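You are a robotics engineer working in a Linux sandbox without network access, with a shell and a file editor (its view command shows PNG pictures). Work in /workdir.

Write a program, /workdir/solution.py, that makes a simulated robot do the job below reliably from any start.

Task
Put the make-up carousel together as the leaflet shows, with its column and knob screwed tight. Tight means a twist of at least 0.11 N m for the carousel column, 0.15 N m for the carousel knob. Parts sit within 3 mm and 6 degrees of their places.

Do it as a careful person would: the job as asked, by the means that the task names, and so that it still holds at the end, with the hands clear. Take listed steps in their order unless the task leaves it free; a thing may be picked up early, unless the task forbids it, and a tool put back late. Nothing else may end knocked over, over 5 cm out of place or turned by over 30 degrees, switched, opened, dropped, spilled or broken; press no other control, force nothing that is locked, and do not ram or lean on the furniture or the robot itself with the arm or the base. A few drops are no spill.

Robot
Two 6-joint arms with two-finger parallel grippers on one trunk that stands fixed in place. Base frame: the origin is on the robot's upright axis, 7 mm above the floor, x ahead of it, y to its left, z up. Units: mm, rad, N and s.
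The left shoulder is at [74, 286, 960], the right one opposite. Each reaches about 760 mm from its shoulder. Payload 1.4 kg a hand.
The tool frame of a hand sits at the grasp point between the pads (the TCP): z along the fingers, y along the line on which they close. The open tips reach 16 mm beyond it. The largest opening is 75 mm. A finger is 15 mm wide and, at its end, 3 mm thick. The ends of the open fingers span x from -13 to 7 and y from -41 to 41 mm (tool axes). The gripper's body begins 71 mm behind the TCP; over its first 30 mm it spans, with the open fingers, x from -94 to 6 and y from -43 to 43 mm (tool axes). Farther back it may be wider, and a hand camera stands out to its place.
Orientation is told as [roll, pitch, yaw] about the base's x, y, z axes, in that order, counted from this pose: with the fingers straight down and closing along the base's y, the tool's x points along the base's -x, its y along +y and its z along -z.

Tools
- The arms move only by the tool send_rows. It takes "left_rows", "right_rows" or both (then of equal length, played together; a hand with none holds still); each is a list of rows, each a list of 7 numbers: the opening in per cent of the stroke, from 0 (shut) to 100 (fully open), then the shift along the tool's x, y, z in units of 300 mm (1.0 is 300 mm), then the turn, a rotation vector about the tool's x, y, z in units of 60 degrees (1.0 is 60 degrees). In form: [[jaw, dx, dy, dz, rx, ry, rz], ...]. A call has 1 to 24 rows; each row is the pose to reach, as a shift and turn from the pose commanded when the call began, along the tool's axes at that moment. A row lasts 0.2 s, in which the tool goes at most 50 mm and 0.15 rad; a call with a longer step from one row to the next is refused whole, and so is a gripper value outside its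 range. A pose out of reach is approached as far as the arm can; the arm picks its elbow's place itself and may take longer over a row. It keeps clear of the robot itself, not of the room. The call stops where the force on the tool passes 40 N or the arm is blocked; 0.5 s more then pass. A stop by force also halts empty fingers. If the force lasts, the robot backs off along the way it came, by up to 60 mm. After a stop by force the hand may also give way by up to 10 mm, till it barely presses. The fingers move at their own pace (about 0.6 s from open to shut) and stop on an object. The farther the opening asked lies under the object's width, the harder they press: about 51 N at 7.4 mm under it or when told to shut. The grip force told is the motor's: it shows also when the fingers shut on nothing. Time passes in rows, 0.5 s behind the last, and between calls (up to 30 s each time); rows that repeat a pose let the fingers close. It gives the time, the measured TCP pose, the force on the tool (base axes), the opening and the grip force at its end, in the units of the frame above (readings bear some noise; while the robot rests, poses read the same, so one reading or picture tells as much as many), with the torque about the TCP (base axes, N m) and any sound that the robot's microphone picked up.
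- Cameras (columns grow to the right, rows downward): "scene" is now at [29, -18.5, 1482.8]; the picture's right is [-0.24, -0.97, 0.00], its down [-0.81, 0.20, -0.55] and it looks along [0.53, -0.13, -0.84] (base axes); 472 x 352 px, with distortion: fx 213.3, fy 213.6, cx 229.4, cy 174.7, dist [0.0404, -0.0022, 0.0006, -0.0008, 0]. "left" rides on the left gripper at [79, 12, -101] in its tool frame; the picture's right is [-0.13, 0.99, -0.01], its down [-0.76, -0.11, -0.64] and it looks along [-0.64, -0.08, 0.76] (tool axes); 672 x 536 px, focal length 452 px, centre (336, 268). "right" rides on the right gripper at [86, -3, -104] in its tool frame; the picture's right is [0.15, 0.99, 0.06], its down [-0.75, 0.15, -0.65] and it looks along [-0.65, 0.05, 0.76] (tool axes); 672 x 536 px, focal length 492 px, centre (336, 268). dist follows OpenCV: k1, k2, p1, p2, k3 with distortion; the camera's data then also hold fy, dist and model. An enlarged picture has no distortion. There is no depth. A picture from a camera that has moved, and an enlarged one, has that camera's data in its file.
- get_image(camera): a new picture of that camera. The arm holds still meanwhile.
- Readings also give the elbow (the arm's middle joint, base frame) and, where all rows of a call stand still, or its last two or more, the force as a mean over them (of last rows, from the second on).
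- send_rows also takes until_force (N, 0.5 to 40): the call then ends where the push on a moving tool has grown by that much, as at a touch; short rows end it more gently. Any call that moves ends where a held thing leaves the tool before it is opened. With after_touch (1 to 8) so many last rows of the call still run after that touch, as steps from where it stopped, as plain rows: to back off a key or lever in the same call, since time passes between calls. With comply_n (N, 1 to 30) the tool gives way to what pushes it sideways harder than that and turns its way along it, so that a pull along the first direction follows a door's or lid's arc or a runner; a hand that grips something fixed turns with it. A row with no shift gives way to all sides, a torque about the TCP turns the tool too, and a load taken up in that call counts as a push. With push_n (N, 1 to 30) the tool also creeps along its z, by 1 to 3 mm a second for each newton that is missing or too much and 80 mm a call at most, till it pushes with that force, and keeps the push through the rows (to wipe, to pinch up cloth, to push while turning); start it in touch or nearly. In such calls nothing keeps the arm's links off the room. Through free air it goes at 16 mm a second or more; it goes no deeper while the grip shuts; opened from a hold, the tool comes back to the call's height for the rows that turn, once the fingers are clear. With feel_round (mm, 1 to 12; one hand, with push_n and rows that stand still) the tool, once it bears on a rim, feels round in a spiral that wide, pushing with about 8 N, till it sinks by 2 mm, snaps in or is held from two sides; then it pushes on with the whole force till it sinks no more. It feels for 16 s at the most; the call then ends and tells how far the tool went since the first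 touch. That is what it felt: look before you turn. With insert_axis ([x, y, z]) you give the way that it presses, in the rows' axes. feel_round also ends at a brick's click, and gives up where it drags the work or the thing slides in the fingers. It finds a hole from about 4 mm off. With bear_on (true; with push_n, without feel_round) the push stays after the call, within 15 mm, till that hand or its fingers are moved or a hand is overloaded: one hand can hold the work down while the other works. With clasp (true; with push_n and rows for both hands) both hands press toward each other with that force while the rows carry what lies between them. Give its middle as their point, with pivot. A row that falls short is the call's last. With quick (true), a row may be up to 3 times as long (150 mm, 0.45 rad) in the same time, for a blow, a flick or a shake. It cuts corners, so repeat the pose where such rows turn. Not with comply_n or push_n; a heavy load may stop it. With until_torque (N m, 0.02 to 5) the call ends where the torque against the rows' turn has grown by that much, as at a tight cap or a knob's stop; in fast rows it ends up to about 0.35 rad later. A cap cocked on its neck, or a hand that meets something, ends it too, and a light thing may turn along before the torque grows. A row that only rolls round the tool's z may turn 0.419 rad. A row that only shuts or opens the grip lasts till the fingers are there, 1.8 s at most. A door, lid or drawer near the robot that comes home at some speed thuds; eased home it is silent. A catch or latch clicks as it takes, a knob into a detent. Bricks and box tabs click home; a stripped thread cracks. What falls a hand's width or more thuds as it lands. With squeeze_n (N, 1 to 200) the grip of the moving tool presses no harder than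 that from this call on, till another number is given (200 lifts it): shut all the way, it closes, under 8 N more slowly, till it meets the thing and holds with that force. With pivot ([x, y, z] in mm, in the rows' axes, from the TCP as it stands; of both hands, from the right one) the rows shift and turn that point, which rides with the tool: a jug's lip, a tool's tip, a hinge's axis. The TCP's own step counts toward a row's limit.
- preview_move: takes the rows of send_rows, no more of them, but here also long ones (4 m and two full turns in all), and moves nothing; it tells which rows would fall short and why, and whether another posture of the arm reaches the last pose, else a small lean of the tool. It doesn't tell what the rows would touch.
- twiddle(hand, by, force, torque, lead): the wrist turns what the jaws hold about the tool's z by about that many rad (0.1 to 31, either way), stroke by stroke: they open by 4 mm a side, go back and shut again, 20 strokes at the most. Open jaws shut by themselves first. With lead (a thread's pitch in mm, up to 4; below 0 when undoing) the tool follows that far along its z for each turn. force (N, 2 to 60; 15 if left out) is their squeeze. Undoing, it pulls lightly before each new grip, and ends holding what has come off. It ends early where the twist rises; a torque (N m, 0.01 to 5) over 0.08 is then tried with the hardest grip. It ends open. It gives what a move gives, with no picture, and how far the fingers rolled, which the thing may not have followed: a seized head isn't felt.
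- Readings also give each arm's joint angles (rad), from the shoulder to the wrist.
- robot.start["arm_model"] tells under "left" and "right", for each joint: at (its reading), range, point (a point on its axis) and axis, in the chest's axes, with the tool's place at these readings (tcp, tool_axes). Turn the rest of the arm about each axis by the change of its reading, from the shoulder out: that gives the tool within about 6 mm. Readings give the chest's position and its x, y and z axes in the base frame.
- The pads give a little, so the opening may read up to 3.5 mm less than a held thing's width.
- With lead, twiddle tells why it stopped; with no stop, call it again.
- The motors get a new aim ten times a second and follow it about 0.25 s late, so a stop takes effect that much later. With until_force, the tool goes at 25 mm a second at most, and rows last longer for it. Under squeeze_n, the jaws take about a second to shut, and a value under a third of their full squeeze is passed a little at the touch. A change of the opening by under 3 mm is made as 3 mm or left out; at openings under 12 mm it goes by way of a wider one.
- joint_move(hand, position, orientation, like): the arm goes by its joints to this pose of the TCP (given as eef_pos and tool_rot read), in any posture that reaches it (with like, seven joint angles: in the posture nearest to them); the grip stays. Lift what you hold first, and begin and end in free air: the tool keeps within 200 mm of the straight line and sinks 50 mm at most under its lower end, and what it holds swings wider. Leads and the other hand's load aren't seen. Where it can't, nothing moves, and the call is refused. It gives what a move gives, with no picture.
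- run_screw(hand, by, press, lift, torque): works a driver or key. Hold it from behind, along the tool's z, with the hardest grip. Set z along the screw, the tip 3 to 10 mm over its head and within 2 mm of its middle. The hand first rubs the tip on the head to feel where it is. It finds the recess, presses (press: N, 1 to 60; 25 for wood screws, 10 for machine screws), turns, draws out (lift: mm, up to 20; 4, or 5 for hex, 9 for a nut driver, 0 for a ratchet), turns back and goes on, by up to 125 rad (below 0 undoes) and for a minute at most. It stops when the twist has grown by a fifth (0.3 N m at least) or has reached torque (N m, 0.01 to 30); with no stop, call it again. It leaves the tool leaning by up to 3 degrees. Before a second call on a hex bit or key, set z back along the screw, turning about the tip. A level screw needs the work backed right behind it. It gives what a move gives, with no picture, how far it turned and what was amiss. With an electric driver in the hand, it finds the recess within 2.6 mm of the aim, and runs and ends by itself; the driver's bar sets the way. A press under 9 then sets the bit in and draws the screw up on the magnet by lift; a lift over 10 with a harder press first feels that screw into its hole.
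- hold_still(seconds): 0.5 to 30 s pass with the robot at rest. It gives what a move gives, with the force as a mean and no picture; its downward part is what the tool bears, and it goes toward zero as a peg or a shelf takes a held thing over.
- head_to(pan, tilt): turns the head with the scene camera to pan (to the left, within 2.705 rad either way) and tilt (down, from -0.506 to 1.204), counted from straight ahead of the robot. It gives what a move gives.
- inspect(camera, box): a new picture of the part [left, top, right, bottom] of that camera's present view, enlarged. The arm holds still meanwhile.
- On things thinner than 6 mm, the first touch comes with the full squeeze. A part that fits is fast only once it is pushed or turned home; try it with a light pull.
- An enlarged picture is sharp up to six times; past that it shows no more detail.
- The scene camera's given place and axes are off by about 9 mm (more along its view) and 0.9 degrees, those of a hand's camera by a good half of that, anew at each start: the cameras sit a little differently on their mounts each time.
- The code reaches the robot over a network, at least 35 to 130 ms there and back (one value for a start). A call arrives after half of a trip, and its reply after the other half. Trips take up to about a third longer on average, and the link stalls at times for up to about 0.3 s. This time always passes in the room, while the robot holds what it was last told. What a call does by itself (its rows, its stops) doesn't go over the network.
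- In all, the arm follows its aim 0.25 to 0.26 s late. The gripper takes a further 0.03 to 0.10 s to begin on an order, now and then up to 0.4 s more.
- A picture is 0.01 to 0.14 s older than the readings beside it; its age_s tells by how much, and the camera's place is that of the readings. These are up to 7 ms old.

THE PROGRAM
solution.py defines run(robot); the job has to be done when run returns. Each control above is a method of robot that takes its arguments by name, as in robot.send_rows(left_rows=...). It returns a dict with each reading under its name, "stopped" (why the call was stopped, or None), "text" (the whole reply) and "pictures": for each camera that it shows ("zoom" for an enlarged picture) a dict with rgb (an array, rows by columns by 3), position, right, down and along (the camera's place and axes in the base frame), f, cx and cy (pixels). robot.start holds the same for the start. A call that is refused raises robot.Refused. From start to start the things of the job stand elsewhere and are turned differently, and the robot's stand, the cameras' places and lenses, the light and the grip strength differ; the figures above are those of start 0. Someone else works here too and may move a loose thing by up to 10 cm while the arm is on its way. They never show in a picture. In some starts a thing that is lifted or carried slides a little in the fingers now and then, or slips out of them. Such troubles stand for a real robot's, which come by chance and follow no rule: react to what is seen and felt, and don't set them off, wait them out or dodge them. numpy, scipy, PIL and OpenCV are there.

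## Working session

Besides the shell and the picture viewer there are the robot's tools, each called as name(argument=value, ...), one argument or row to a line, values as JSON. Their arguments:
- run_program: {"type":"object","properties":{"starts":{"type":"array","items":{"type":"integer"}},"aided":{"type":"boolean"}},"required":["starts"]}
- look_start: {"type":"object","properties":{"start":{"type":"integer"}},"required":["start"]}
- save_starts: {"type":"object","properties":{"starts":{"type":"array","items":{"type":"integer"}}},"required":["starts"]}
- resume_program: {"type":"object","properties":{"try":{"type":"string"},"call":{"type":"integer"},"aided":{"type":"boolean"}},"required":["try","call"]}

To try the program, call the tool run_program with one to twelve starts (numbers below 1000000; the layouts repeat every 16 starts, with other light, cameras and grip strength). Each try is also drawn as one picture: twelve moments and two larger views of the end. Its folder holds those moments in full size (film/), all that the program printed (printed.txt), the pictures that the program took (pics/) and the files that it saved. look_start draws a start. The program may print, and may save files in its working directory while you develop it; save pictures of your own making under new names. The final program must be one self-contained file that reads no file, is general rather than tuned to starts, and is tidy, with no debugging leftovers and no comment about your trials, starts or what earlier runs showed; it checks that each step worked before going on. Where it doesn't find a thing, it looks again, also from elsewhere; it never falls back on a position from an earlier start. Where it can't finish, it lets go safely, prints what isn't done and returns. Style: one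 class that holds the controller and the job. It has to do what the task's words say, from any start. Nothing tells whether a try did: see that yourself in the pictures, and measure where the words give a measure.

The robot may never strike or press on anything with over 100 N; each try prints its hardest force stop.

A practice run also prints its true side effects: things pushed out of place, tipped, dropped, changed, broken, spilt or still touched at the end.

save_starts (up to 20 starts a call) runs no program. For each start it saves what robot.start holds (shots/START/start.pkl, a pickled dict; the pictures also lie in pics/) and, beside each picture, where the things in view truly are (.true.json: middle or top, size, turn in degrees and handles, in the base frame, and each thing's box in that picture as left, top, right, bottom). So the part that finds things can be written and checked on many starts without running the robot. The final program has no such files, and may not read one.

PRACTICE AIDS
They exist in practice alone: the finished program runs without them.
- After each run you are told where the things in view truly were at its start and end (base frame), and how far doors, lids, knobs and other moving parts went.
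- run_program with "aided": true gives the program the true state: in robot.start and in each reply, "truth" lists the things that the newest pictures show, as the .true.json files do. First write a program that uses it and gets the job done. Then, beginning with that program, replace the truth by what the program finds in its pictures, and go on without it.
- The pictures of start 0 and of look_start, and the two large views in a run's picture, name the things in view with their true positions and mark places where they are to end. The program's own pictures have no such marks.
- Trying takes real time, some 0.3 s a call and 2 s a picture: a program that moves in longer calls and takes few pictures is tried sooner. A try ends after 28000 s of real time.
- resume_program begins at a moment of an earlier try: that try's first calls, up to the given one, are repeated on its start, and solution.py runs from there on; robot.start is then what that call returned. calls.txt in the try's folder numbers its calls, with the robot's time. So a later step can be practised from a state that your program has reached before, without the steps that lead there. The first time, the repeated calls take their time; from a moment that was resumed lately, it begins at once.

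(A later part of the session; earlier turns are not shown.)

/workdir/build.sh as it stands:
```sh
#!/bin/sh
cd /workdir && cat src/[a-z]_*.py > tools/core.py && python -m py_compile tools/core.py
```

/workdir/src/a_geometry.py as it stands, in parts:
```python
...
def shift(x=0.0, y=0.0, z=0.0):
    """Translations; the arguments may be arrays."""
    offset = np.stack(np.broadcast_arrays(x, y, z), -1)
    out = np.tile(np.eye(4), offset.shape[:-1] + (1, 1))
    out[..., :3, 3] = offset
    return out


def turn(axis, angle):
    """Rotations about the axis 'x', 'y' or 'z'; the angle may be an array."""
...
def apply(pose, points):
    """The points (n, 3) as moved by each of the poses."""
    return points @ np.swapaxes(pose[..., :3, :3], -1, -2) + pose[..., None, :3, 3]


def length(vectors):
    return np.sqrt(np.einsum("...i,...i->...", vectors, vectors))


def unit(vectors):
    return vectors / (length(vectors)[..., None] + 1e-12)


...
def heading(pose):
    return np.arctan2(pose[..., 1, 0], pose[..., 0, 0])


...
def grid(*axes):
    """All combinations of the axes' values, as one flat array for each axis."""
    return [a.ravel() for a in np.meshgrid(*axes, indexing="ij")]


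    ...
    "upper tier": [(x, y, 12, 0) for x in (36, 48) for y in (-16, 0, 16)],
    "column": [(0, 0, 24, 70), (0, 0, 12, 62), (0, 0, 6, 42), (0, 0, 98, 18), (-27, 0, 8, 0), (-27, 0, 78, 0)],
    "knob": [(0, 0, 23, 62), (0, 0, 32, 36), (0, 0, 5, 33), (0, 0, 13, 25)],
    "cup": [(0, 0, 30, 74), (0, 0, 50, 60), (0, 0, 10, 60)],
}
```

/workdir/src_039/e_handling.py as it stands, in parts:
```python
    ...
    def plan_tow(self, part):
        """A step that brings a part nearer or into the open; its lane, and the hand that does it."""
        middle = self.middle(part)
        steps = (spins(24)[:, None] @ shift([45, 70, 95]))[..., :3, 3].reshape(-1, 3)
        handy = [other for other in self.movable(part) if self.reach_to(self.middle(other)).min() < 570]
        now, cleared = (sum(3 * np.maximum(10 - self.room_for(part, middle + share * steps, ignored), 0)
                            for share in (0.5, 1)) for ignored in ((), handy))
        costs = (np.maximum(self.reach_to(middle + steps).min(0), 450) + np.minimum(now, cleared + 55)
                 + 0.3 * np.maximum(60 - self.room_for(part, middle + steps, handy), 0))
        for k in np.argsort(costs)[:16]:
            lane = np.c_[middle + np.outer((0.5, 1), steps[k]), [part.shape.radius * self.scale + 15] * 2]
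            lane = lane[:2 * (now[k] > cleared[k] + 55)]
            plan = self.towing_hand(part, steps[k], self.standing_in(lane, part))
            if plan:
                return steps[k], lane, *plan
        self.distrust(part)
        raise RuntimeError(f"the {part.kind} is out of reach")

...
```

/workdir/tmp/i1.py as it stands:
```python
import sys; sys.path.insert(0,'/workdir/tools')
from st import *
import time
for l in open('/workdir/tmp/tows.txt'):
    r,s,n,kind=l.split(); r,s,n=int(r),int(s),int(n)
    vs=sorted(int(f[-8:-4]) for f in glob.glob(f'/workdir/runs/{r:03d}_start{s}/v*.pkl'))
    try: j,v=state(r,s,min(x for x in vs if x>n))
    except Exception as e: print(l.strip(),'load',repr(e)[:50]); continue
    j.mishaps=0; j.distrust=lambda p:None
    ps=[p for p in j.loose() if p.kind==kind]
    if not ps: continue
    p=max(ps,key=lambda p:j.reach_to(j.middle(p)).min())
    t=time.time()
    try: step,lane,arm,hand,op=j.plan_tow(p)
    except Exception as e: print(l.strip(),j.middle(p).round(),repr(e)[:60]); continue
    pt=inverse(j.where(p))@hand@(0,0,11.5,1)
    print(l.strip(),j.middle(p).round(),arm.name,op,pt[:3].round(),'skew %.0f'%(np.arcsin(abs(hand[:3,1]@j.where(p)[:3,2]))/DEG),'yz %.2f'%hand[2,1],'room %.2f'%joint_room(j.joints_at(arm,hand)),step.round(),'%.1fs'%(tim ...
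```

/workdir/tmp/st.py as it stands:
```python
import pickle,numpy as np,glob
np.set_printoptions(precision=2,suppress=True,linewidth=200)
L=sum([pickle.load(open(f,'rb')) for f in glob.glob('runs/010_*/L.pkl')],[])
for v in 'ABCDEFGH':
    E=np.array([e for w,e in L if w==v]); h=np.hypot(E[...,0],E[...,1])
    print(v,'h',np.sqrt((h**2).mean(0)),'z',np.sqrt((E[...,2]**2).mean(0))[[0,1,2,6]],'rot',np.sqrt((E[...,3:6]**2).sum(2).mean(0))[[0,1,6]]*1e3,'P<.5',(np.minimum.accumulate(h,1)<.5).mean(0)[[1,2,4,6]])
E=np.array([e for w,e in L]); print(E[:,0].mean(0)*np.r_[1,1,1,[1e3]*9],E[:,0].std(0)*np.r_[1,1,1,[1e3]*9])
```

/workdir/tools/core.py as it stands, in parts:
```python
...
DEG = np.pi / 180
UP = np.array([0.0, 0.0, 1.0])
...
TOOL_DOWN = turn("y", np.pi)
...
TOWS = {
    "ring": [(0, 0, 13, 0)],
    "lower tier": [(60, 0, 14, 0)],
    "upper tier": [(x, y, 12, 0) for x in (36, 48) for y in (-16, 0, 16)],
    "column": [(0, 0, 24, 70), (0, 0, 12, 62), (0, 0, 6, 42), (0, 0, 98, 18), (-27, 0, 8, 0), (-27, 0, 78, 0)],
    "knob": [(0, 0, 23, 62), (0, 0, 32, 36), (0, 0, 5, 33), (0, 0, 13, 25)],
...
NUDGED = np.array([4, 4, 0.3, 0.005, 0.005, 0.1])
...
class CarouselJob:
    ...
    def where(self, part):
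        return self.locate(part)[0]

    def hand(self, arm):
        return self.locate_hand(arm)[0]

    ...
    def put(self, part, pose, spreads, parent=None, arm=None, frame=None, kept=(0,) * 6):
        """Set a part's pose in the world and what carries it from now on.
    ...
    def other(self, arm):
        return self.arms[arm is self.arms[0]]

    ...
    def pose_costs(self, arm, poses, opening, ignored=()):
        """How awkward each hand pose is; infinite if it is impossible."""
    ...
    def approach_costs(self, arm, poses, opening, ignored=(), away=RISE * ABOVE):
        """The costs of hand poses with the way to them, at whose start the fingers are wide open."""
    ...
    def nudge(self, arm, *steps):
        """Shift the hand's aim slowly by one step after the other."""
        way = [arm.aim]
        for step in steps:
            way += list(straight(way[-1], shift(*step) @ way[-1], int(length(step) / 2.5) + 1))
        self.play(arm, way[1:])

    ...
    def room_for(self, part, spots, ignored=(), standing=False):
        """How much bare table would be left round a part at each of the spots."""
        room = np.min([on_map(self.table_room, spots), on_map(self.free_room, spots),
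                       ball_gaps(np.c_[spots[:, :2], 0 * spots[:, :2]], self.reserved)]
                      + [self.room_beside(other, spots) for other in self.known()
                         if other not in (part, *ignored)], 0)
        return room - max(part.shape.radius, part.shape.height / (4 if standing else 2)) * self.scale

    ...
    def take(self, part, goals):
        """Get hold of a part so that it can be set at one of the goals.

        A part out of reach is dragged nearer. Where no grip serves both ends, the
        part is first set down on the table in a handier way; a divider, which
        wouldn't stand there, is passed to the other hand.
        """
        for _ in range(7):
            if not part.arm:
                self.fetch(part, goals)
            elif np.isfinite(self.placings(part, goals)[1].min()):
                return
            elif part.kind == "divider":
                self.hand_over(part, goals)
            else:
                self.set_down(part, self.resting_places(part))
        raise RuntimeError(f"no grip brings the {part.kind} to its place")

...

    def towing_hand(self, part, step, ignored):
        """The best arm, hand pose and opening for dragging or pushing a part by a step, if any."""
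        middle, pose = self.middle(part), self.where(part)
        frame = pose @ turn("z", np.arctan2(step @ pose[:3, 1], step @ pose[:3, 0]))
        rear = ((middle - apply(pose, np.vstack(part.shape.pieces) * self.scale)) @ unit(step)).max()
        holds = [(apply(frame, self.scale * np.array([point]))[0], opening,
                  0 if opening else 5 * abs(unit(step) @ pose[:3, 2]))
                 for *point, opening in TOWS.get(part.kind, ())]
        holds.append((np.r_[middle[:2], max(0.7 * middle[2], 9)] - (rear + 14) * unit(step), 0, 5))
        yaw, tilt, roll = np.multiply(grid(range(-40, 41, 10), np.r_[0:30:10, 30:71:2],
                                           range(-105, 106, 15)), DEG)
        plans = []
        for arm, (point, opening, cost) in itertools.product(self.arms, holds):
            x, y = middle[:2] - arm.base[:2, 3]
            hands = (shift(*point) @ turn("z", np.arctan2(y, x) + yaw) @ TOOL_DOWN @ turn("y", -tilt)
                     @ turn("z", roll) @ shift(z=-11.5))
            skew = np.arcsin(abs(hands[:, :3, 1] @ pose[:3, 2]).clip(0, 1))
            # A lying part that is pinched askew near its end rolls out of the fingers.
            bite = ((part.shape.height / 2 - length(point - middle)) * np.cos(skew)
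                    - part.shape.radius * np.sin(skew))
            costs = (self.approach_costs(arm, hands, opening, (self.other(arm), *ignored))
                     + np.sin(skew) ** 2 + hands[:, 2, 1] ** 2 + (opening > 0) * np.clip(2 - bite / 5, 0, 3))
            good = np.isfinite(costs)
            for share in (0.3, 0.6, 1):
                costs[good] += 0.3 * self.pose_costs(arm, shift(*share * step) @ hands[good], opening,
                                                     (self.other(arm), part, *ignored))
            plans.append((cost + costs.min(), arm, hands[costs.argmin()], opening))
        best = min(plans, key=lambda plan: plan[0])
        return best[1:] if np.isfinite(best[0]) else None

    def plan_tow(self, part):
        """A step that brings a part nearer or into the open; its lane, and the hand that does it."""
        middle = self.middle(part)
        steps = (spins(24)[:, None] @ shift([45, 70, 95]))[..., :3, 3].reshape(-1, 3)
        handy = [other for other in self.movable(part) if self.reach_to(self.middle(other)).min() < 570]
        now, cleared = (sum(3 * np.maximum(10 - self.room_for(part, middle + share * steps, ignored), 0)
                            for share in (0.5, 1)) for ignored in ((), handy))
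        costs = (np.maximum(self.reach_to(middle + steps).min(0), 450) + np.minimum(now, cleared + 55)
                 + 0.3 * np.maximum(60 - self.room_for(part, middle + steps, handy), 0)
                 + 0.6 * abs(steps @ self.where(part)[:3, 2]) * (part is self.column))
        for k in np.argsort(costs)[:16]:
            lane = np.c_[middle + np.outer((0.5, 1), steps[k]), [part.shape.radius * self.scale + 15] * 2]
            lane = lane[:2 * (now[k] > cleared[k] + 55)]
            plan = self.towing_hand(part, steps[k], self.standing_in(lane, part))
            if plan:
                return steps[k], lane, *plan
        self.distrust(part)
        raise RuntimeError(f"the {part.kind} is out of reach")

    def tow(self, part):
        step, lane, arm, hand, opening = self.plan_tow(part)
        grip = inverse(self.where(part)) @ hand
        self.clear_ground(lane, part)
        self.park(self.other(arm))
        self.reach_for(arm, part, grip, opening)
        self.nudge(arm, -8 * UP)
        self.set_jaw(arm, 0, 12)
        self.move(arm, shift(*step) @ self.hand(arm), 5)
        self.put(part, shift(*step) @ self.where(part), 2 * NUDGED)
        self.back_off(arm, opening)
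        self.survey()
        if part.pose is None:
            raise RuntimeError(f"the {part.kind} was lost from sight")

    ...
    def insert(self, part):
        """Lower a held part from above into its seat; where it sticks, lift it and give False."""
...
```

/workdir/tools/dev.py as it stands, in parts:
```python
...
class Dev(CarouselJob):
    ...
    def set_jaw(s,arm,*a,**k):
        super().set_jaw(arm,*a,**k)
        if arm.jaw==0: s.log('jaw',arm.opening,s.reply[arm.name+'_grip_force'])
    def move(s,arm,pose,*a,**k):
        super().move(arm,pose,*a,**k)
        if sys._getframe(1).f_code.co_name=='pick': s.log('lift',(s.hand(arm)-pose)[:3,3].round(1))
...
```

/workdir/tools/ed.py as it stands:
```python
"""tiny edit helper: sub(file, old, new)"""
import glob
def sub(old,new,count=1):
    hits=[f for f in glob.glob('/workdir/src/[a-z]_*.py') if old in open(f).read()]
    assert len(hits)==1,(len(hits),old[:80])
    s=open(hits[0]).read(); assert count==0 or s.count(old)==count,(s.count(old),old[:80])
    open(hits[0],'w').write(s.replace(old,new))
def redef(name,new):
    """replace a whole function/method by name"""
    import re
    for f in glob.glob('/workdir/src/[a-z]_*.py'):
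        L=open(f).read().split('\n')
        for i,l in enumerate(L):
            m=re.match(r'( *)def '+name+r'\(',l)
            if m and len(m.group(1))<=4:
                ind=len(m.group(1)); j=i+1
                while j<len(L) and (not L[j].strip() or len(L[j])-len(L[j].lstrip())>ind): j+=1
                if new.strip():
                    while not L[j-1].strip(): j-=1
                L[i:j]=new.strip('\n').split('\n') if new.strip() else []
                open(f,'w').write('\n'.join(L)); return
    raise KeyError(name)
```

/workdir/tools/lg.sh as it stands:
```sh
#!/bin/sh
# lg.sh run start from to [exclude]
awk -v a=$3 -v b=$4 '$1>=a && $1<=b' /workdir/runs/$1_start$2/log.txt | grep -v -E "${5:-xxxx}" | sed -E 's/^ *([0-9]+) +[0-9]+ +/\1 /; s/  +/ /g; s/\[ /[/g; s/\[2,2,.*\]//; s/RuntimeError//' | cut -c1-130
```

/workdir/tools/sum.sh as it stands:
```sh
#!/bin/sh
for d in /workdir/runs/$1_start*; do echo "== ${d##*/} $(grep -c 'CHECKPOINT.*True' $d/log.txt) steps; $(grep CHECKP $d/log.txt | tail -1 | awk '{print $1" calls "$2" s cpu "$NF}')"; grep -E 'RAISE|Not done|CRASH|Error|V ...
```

```bash
cd /workdir && python - <<'P'
import sys; sys.path.insert(0,'tools')
from ed import *
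redef('towing_hand','''
    def towing_holds(self, part, step):
        """Where the fingertips can drag, push or roll a part: point, opening, cost and their own step."""
        middle, pose, way = self.middle(part), self.where(part), unit(step)
        frame = pose @ turn("z", np.arctan2(step[1], step[0]) - heading(pose))
        rear = ((middle - apply(pose, np.vstack(part.shape.pieces) * self.scale)) @ way).max()
        yield np.r_[middle[:2], max(0.7 * middle[2], 9)] - (rear + 14) * way, 0, 5, step
        for *point, opening in TOWS.get(part.kind, ()):
            yield apply(frame, self.scale * np.array([point]))[0], opening, 0, step
        for z, cost in ROLLS.get(part.kind, ()) if abs(pose[2, 2]) < 0.3 else ():
            top = pose[:3] @ (0, 0, z * self.scale, 1) + part.shape.radius * self.scale * UP
            yield top + 4 * UP - 24 * way, 0, cost, 48 * way

    def towing_hand(self, part, step, ignored):
        """The best arm, hand pose, opening and stroke for moving a part by a step, if any."""
        middle, axis = self.middle(part), self.where(part)[:3, 2]
        yaw, tilt, roll = np.multiply(grid(range(-40, 41, 10), np.r_[0:30:10, 30:79:2],
                                           range(-105, 106, 15)), DEG)
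        plans = []
        for arm, (point, opening, cost, stroke) in itertools.product(self.arms, self.towing_holds(part, step)):
            x, y = middle[:2] - arm.base[:2, 3]
            hands = (shift(*point) @ turn("z", np.arctan2(y, x) + yaw) @ TOOL_DOWN @ turn("y", -tilt)
                     @ turn("z", roll) @ shift(z=-11.5))
            skew = np.arcsin(abs(hands[:, :3, 1] @ axis).clip(0, 1))
            # A lying part that is pinched askew near its end rolls out of the fingers.
            bite = ((part.shape.height / 2 - length(point - middle)) * np.cos(skew)
                    - part.shape.radius * np.sin(skew))
            costs = (self.approach_costs(arm, hands, opening, (self.other(arm), *ignored)) + cost
                     + np.sin(skew) ** 2 + hands[:, 2, 1] ** 2 + (opening > 0) * np.clip(2 - bite / 5, 0, 3))
            good = np.isfinite(costs)
            for share in (0.3, 0.6, 1):
                costs[good] += 0.3 * self.pose_costs(arm, shift(*share * stroke) @ hands[good], opening,
                                                     (self.other(arm), part, *ignored))
            plans.append((costs.min(), arm, hands[costs.argmin()], opening, stroke))
        best = min(plans, key=lambda plan: plan[0])
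        return best[1:] if np.isfinite(best[0]) else None
''')
sub('''"column": [(0, 0, 24, 70), (0, 0, 12, 62), (0, 0, 6, 42), (0, 0, 98, 18), (-27, 0, 8, 0), (-27, 0, 78, 0)],''',
'''"column": [(0, 0, 24, 70), (0, 0, 12, 62), (0, 0, 6, 42), (0, 0, 98, 18)],''')
sub('''    "cup": [(0, 0, 30, 74), (0, 0, 50, 60), (0, 0, 10, 60)],
}
''','''    "cup": [(0, 0, 30, 74), (0, 0, 50, 60), (0, 0, 10, 60)],
}
# Where along its axis flat fingers can roll a lying part under them, and the cost of that.
ROLLS = {"column": [(20, 1.4), (42, 1.3), (70, 1.4)], "knob": [(30, 3)], "cup": [(30, 2)]}
''')
sub('''                 + 0.3 * np.maximum(60 - self.room_for(part, middle + steps, handy), 0)
                 + 0.6 * abs(steps @ self.where(part)[:3, 2]) * (part is self.column))
''','''                 + 0.3 * np.maximum(60 - self.room_for(part, middle + steps, handy), 0))
''')
sub("return steps[k], lane, *plan","return lane, *plan")
sub("step, lane, arm, hand, opening = self.plan_tow(part)","lane, arm, hand, opening, step = self.plan_tow(part)")
sub('''"""A step that brings a part nearer or into the open; its lane, and the hand that does it."""''','''"""How to bring a part nearer or into the open: its lane, and what the hand does."""''')
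sub("        for _ in range(7):\n            if not part.arm:","        for _ in range(9):\n            if not part.arm:")
P
./build.sh; sed -i 's/step,lane,arm,hand,op=/lane,arm,hand,op,step=/; s/,step.round(),/,step.round(),"tilt %.0f"%(np.arccos(-hand[2,2])\/DEG),"gap %.1f"%(j.distance(p,(b:=move_balls(hand,hand_balls(op,arm.mount[:3,3])))[:,:3])-b[:,3]).min(),/' tmp/i1.py;  timeout 550 python tmp/i1.py 2>&1 | tail -40 | cut -c1-170
```

```text
32 75 442 column [750. -47.  16.] right 0 [-20. -13.  41.] skew 1 yz -0.79 room 0.29 [-42. -24.   0.] tilt 66 gap 6.0 0.4s
32 75 462 column [733. -70.  16.] right 0 [-19.  -7.  44.] skew 11 yz -0.42 room 0.31 [-42. -24.   0.] tilt 58 gap 1.2 0.7s
37 1003 564 column [743. -52.  16.] right 0 [-20. -13.  41.] skew 2 yz -0.78 room 0.29 [-42. -24.   0.] tilt 64 gap 6.2 0.5s
37 1027 412 column [696.   2.  15.] left 18 [ 0.  0. 95.] skew 5 yz 0.54 room 0.32 [-82.  47.   0.] tilt 50 gap 4.5 2.1s
38 1019 445 column [753. -47.  15.] right 0 [-20. -14.  41.] skew 1 yz -0.79 room 0.29 [-42. -24.   0.] tilt 66 gap 6.0 0.4s
38 1019 465 column [745. -80.  16.] right 0 [-19. -12.  42.] skew 17 yz -0.22 room 0.28 [-46. -12.   0.] tilt 60 gap 2.7 0.6s
39 1019 492 column [752. -46.  16.] right 0 [-20. -13.  41.] skew 2 yz -0.78 room 0.26 [-42. -24.   0.] tilt 64 gap 6.3 0.4s
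39 1019 511 column [738. -70.  16.] right 0 [-19.  -7.  44.] skew 10 yz -0.42 room 0.30 [-42. -24.   0.] tilt 58 gap 1.0 0.7s
39 107 444 column [745. -52.  16.] right 0 [-20. -13.  41.] skew 2 yz -0.78 room 0.27 [-42. -24.   0.] tilt 64 gap 6.2 0.5s
39 107 483 column [766. -50.  18.] right 0 [-21. -11.  41.] skew 1 yz -0.81 room 0.12 [-42. -24.   0.] tilt 70 gap 5.1 0.3s
32 72 728 knob [659. -50.  14.] left 0 [-18.  20.  18.] skew 15 yz 0.43 room 0.31 [-42. -24.   0.] tilt 60 gap 9.1 1.2s
32 74 707 knob [707.  30.  13.] left 36 [ 0. -0. 31.] skew 3 yz 0.20 room 0.30 [-82.  47.   0.] tilt 52 gap 4.7 0.5s
37 1000 705 knob [653. -39.  14.] right 0 [-18.  20.  18.] skew 7 yz -0.42 room 0.32 [-42. -24.   0.] tilt 58 gap 8.1 1.4s
37 1000 772 knob [581. -90.  13.] right 36 [ 0. -0. 33.] skew 40 yz 0.00 room 0.40 [-48. -82.   0.] tilt 30 gap 0.9 2.4s
37 1000 861 knob [671. -71.  14.] right 36 [ 0. -0. 33.] skew 1 yz 0.50 room 0.11 [-82. -47.   0.] tilt 30 gap 4.0 1.2s
37 1008 708 knob [417.  16.  15.] left 0 [-18.  10.  54.] skew 20 yz 0.34 room 0.44 [34. 34.  0.] tilt 20 gap 8.6 4.8s
37 1064 676 knob [655. -50.  14.] right 36 [ 0.  0. 33.] skew 34 yz 0.00 room 0.15 [-82. -47.   0.] tilt 44 gap 1.1 1.4s
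38 1017 682 knob [391. -18.  14.] left 36 [ 0. -0. 33.] skew 31 yz -0.50 room 0.11 [18. 68.  0.] tilt 30 gap 1.0 19.3s
```

```bash
cd /workdir && python - <<'P'
import sys; sys.path.insert(0,'tools')
from ed import *
sub("yield top + 4 * UP - 24 * way, 0, cost, 48 * way","yield top + 2 * UP - 24 * way, 0, cost, 48 * way - 4 * UP")
sub('''ROLLS = {"column": [(20, 1.4), (42, 1.3), (70, 1.4)], "knob": [(30, 3)], "cup": [(30, 2)]}''','''ROLLS = {"column": [(20, 2), (42, 1.9), (66, 2)], "knob": [(30, 4.5)], "cup": [(30, 4.5)]}''')
sub('''        self.nudge(arm, -8 * UP)
        self.set_jaw(arm, 0, 12)
        self.move(arm, shift(*step) @ self.hand(arm), 5)
        self.put(part, shift(*step) @ self.where(part), 2 * NUDGED)
''','''        self.nudge(arm, (step[2] - 8) * UP)
        self.set_jaw(arm, 0, 12)
        self.move(arm, shift(*step[:2]) @ self.hand(arm), 5)
        self.put(part, shift(*step[:2]) @ self.where(part), 2 * NUDGED)
''')
P
./build.sh; timeout 550 python tmp/i1.py 2>&1 | head -11 | cut -c1-170; ls runs/039_start107/cp*.pkl runs/039_start1019/cp4*.pkl | tr '\n' ' '; sed -n '80,99p' tools/dev.py | cut -c1-220; sh tools/lg.sh 039 100 885 900 | head
```

```text
32 75 442 column [750. -47.  16.] right 0 [-18. -14.  41.] skew 5 yz -0.80 room 0.29 [-42. -24.  -4.] tilt 68 gap 4.7 0.4s
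32 75 462 column [733. -70.  16.] right 42 [ 0. -0.  6.] skew 1 yz -0.19 room 0.09 [-82. -47.   0.] tilt 46 gap 5.3 0.7s
37 1003 564 column [743. -52.  16.] right 0 [-18. -13.  41.] skew 2 yz -0.78 room 0.28 [-42. -24.  -4.] tilt 64 gap 4.5 0.5s
37 1027 412 column [696.   2.  15.] left 18 [ 0.  0. 95.] skew 5 yz 0.54 room 0.32 [-82.  47.   0.] tilt 50 gap 4.5 2.1s
38 1019 445 column [753. -47.  15.] right 0 [-18. -14.  41.] skew 1 yz -0.79 room 0.29 [-42. -24.  -4.] tilt 66 gap 4.2 0.4s
38 1019 465 column [745. -80.  16.] right 0 [-17. -12.  42.] skew 11 yz -0.60 room 0.32 [-46. -12.  -4.] tilt 58 gap 3.4 0.7s
39 1019 492 column [752. -46.  16.] right 0 [-18. -13.  41.] skew 2 yz -0.78 room 0.26 [-42. -24.  -4.] tilt 64 gap 4.5 0.4s
39 1019 511 column [738. -70.  16.] right 42 [-0. -0.  6.] skew 3 yz -0.36 room 0.29 [-82. -47.   0.] tilt 46 gap 5.2 0.7s
39 107 444 column [745. -52.  16.] right 0 [-18. -13.  41.] skew 2 yz -0.78 room 0.27 [-42. -24.  -4.] tilt 64 gap 4.4 0.5s
39 107 483 column [766. -50.  18.] right 0 [-19. -11.  41.] skew 0 yz -0.80 room 0.07 [-42. -24.  -4.] tilt 68 gap 3.7 0.3s
32 72 728 knob [659. -50.  14.] left 0 [-16.  20.  18.] skew 15 yz 0.43 room 0.31 [-42. -24.  -4.] tilt 60 gap 7.4 1.2s
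runs/039_start1019/cp427.pkl runs/039_start1019/cp47.pkl runs/039_start1019/cp492.pkl runs/039_start107/cp117.pkl runs/039_start107/cp152.pkl runs/039_start107/cp192.pkl runs/039_start107/cp241.pkl runs/039_start107/cp277.pkl runs/039_start107/cp321.pkl runs/039_start107/cp358.pkl runs/039_start107/cp402.pkl runs/039_start107/cp444.pkl runs/039_start107/cp46.pkl runs/039_start107/cp583.pkl runs/039_start107/cp590.pkl     if sys._getframe(1).f_code.co_name in('insert','lay_on','sits','on_stud'): s.log('offset',sys._getframe(1).f_code.co_name,tw(r))
    return r
Dev.offset=_off
def _lower(s,part,height,*a):
    r=CarouselJob.lower_to(s,part,height,*a)
    if part.kind!='divider' or not r: s.log('lowered %.1f'%height,r,tw(CarouselJob.offset(s,part))[:5],(part.arm.aim-part.arm.read)[:3,3].round())
    return r
Dev.lower_to=_lower
def _sweep(s,arm,poses,**k):
    CarouselJob.sweep(s,arm,poses,**k); s.log('sweep',len(poses),s.reply[arm.name+'_wrist_torque'][2],s.reply[arm.name+'_grip_force'],(s.hand(arm)-poses[-1])[:3,3].round(),s.reply['stopped'] or '')
Dev.sweep=_sweep
def _persist(s,step,*a):
    r=CarouselJob.persist(s,step,*a); s.checkpoint('%s %s %s cpu %.0f'%(step.__name__,a,r,time.process_time())); return r
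Dev.persist=_persist
def main(robot,cp=None):
    s=Dev.restore(robot,cp) if cp else Dev(Proxy(robot))
    core.print=lambda *a: s.log('PRINT',*a)
    try: s.run()
    except Exception: s.log('CRASH',traceback.format_exc())

886 look l 0.2 cup84 cup69
886 found knob [0, 1, 2] 0s
889 look l 2.4 cup61(3.7,2d)
889 found knob [0, 1, 2] 0s
892 look l 0.5 cup62(3.3,13d)
892 found knob [0, 1, 2] 0s
892 RAISE ('a knob is nowhere to be seen')
892 PRINT Trouble: a knob is nowhere to be seen.
892 CHECKPOINT lay_on ('knob',) False cpu 97
892 give_up
```

```bash
cd /workdir && printf "/workdir/runs/039_start107/cp444.pkl\n/workdir/runs/039_start100/cp892.pkl\n/workdir/runs/039_start107/cp583.pkl\n" > tmp/resume.txt; cat solution.py; rm -rf src_040; cp -r src src_040
```

```text
import sys; sys.path.insert(0,'/workdir/tools')
from dev import *
def run(robot): resume(robot) if robot.start['time_s']>1 else main(robot)
```

resume_program(
  try="039_start107",
  call=444,
  aided=true,
)

```text
start 107: the program ran to its end; ended at 1386 s after 640 calls; force stops 0; side effects: none; picture: runs/040_start107/film.png
truly, at the start (base frame, mm): carousel foot middle [638.0, -33.0, 766.0], turned -80.0 degrees; ball ring middle [470.0, -155.0, 747.0], turned 55.0 degrees; lower carousel tier middle [634.0, 237.0, 766.0], turned -110.0 degrees; carousel divider middle [491.0, -220.0, 775.0], turned 19.0 degrees; carousel divider middle [479.0, -271.0, 775.0], turned -168.0 degrees; carousel divider middle [508.0, -307.0, 775.0], turned -163.0 degrees; carousel divider middle [526.0, -320.0, 775.0], turned -161.0 degrees; carousel divider middle [535.0, -341.0, 775.0], turned -170.0 degrees; carousel divider middle [567.0, -369.0, 775.0], turned -169.0 degrees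; upper carousel tier middle [671.0, -259.0, 751.0], turned 154.0 degrees; brush cup middle [486.0, 287.0, 772.0], turned -33.0 degrees; brush cup middle [664.0, 89.0, 772.0], turned 175.0 degrees; brush cup middle [464.0, 97.0, 772.0], turned -39.0 degrees; carousel column middle [749.0, -47.0, 756.0], turned 64.0 degrees; carousel knob middle [472.0, -68.0, 755.0], turned 170.0 degrees; divider holder middle [520.0, -303.0, 752.0], turned -71.0 degrees
truly, at the end (base frame, mm): lower carousel tier middle [489.0, -58.0, 792.0], turned -153.0 degrees; carousel divider middle [492.0, -1.0, 797.0], turned -93.0 degrees; carousel divider middle [438.0, -84.0, 797.0], turned -153.0 degrees; carousel divider middle [441.0, -27.0, 797.0], turned 147.0 degrees; carousel divider middle [486.0, -115.0, 797.0], turned -93.0 degrees; upper carousel tier middle [489.0, -58.0, 903.0], turned -154.0 degrees; brush cup middle [515.0, -17.0, 928.0], turned -172.0 degrees; brush cup middle [510.0, -102.0, 928.0], turned 140.0 degrees; brush cup middle [439.0, -55.0, 928.0], turned 16.0 degrees; carousel knob middle [489.0, -58.0, 925.0], turned 112.0 degrees; bamboo tray middle [432.0, 702.0, 758.0], turned -45.0 degrees; boxed mascara middle [509.0, -579.0, 751.0], turned 41.0 degrees; pink gift box right front ear middle [485.0, -686.0, 742.0], turned to -0.0 degrees (shut 90.0, open 0.0)
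truly, parts that move: pink gift box right front ear turns from 90 (shut) to 0 (open) degrees: -0 at the start, -0 to -0 on the way, -0 at the end; pink gift box inner wall turns from 90 (shut) to 0 (open) degrees: -0 at the start, -0 to -0 on the way, -0 at the end
```

resume_program(
  try="039_start100",
  call=892,
  aided=true,
)

```text
start 100: the program ran to its end; ended at 1916 s after 474 calls; force stops 0; side effects: none; picture: runs/041_start100/film.png
truly, at the start (base frame, mm): carousel foot middle [605.0, 53.0, 755.0], turned 85.0 degrees; ball ring middle [435.0, 123.0, 737.0], turned 119.0 degrees; lower carousel tier middle [562.0, 310.0, 755.0], turned -38.0 degrees; carousel divider middle [463.0, -171.0, 764.0], turned -159.0 degrees; carousel divider middle [486.0, -205.0, 764.0], turned -154.0 degrees; carousel divider middle [502.0, -230.0, 764.0], turned -157.0 degrees; carousel divider middle [510.0, -258.0, 764.0], turned -162.0 degrees; carousel divider middle [505.0, -302.0, 764.0], turned -164.0 degrees; carousel divider middle [530.0, -325.0, 764.0], turned -163.0 degrees; upper carousel tier middle [732.0, -175.0, 742.0], turned -132.0 degrees; brush cup middle [415.0, 202.0, 761.0], turned 166.0 degrees; brush cup middle [359.0, 390.0, 761.0], turned -112.0 degrees; brush cup middle [370.0, 458.0, 761.0], turned -2.0 degrees; carousel column middle [429.0, -78.0, 746.0], turned -11.0 degrees; carousel knob middle [432.0, 59.0, 745.0], turned -97.0 degrees; divider holder middle [502.0, -234.0, 743.0], turned -71.0 degrees
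truly, at the end (base frame, mm): lower carousel tier middle [458.0, -37.0, 780.0], turned 25.0 degrees; carousel divider middle [410.0, -60.0, 784.0], turned -155.0 degrees; carousel divider middle [462.0, 17.0, 784.0], turned -94.0 degrees; carousel divider middle [414.0, -6.0, 784.0], turned 145.0 degrees; carousel divider middle [454.0, -90.0, 784.0], turned -95.0 degrees; upper carousel tier middle [458.0, -38.0, 884.0], turned -96.0 degrees; brush cup middle [432.0, -75.0, 908.0], turned -165.0 degrees; brush cup middle [439.0, 3.0, 908.0], turned -35.0 degrees; brush cup middle [504.0, -41.0, 908.0], turned 15.0 degrees; carousel knob middle [458.0, -37.0, 904.0], turned -81.0 degrees; bamboo tray middle [284.0, 830.0, 749.0], turned -37.0 degrees; pink gift box right front ear middle [526.0, -538.0, 733.0], turned to -0.0 degrees (shut 90.0, open 0.0)
truly, parts that move: pink gift box right front ear turns from 90 (shut) to 0 (open) degrees: -0 at the start, -0 to -0 on the way, -0 at the end
```

```bash
cd /workdir; sh tools/sum.sh 040; sh tools/sum.sh 041; sh tools/lg.sh 040 107 444 540 "settled|lift|park" | head -50 | cut -c1-110; echo; sh tools/lg.sh 041 100 892 1020 "settled|lift|look" | head -40 | cut -c1-110
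```

```text
== 040_start107 9 steps; 1084 calls 1385 s cpu 47
== 041_start100 6 steps; 1366 calls 1915 s cpu 42
1205 1724 ('the left arm was stopped: stopped in row 4 (left hand): the held thing left the tool; the commande
444 lay_on column
444 take column #1
444 tow column
444 reach_for right column [-22.6 -7.5 32.2] 0
447 look r 0.6 col67 cup64
448 jaw 0.0 35.5
451 look r 0.8 col55 cup59
457 jaw 0.0 35.7
460 jaw 0.0 36.0
461 survey
469 look H low72 div64 div72 div61 div64 div61 div73 col67(29.4,4d) upp73 kno72 cup72 cup75 cup70 hol53
469 tow column
469 reach_for right column [-7.4 3. -2. ] 42
471 look r 1.4 col60(1.2,0d) cup55(0.1,2d)
476 look r 0.9 col59 cup62(0.1,2d)
479 jaw 30.1 14.8
483 survey
490 look H low72 div63 div72 div64 div65 div60 div71 col67(17.4,1d) upp73 kno74 cup72 cup75 cup70 hol53
490 tow column
490 reach_for right column [-9.3 3.8 19.4] 70
492 look r 4.0 col56(1.3,0d) upp64 cup51
497 look r 0.7 col63 upp61 cup58
503 jaw 28.8 15.3
507 survey
514 look H low72 div64 div72 div64 div65 div61 div71 col67(2.7,31d) upp61(3.0,1d) kno74 cup72 cup75 cup69 hol5
514 pick column view #2
514 reach_for right column [-5.8 0. 59.5] 47.69
516 look r 0.6 col67 cup54(2.0,0d)
519 look r 1.0 col52(1.2,0d) cup67(1.2,0d)
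521 jaw 25.1 33.7
525 look r 2.3 col*54 cup52(10.6,1d)
526 look H col*61
526 set_down column #31
526 bring_over column #31 65
528 look r 0.0 col*58
529 look H col*75
532 let_go column [511.8 -446.5 15.6] 
537 look r 0.2 col60
537 pick column view #2
537 reach_for right column [-8.5 0. 63.3] 47.68
539 look r 2.3 col58(3.8,0d)

892 lay_on knob
892 survey
899 search knob
908 found knob [0, 1] 1s (0, [397.0, 494.0, 13.0], -0.04, False)
908 take knob #1
908 tow knob
908 reach_for left knob [-11.4 -1.3 23.4] 62
918 jaw 44.1 13.0
922 survey
929 pick knob view #2
929 reach_for left knob [-8.9 0. 30.8] 44.77
943 jaw 24.8 39.5
948 set_down knob #11
948 bring_over knob #11 65
953 let_go knob [429.5 125.8 13.2] 
958 pick knob view #2
959 reach_for right knob [-5.8 0. 36.1] 44.77
968 jaw 24.8 39.0
973 set_down knob #4
973 bring_over knob #4 65
979 let_go knob [491.3 -399.9 0. ] 
984 pick knob view #2
984 reach_for right knob [1.5 2.7 37.7] 44.78
992 jaw 24.8 38.0
997 bring_over knob #1 41.63
998 insert knob
1015 lowered 14.1 True [-0.4 0.6 11.2 0.1 -0.2] [2. -4. 1.]
1018 lowered 7.6 True [0.3 0.8 7.5 -0.1 -0.2] [2. -3. -4.]
1018 lowered 10.0 True [0.3 0.8 7.5 -0.1 -0.2] [2. -3. -4.]
1018 offset insert [0.3 0.8 7.5 -0.1 -0.2 0.3]
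1018 offset insert [0.3 0.8 7.5 -0.1 -0.2 0.3]
```

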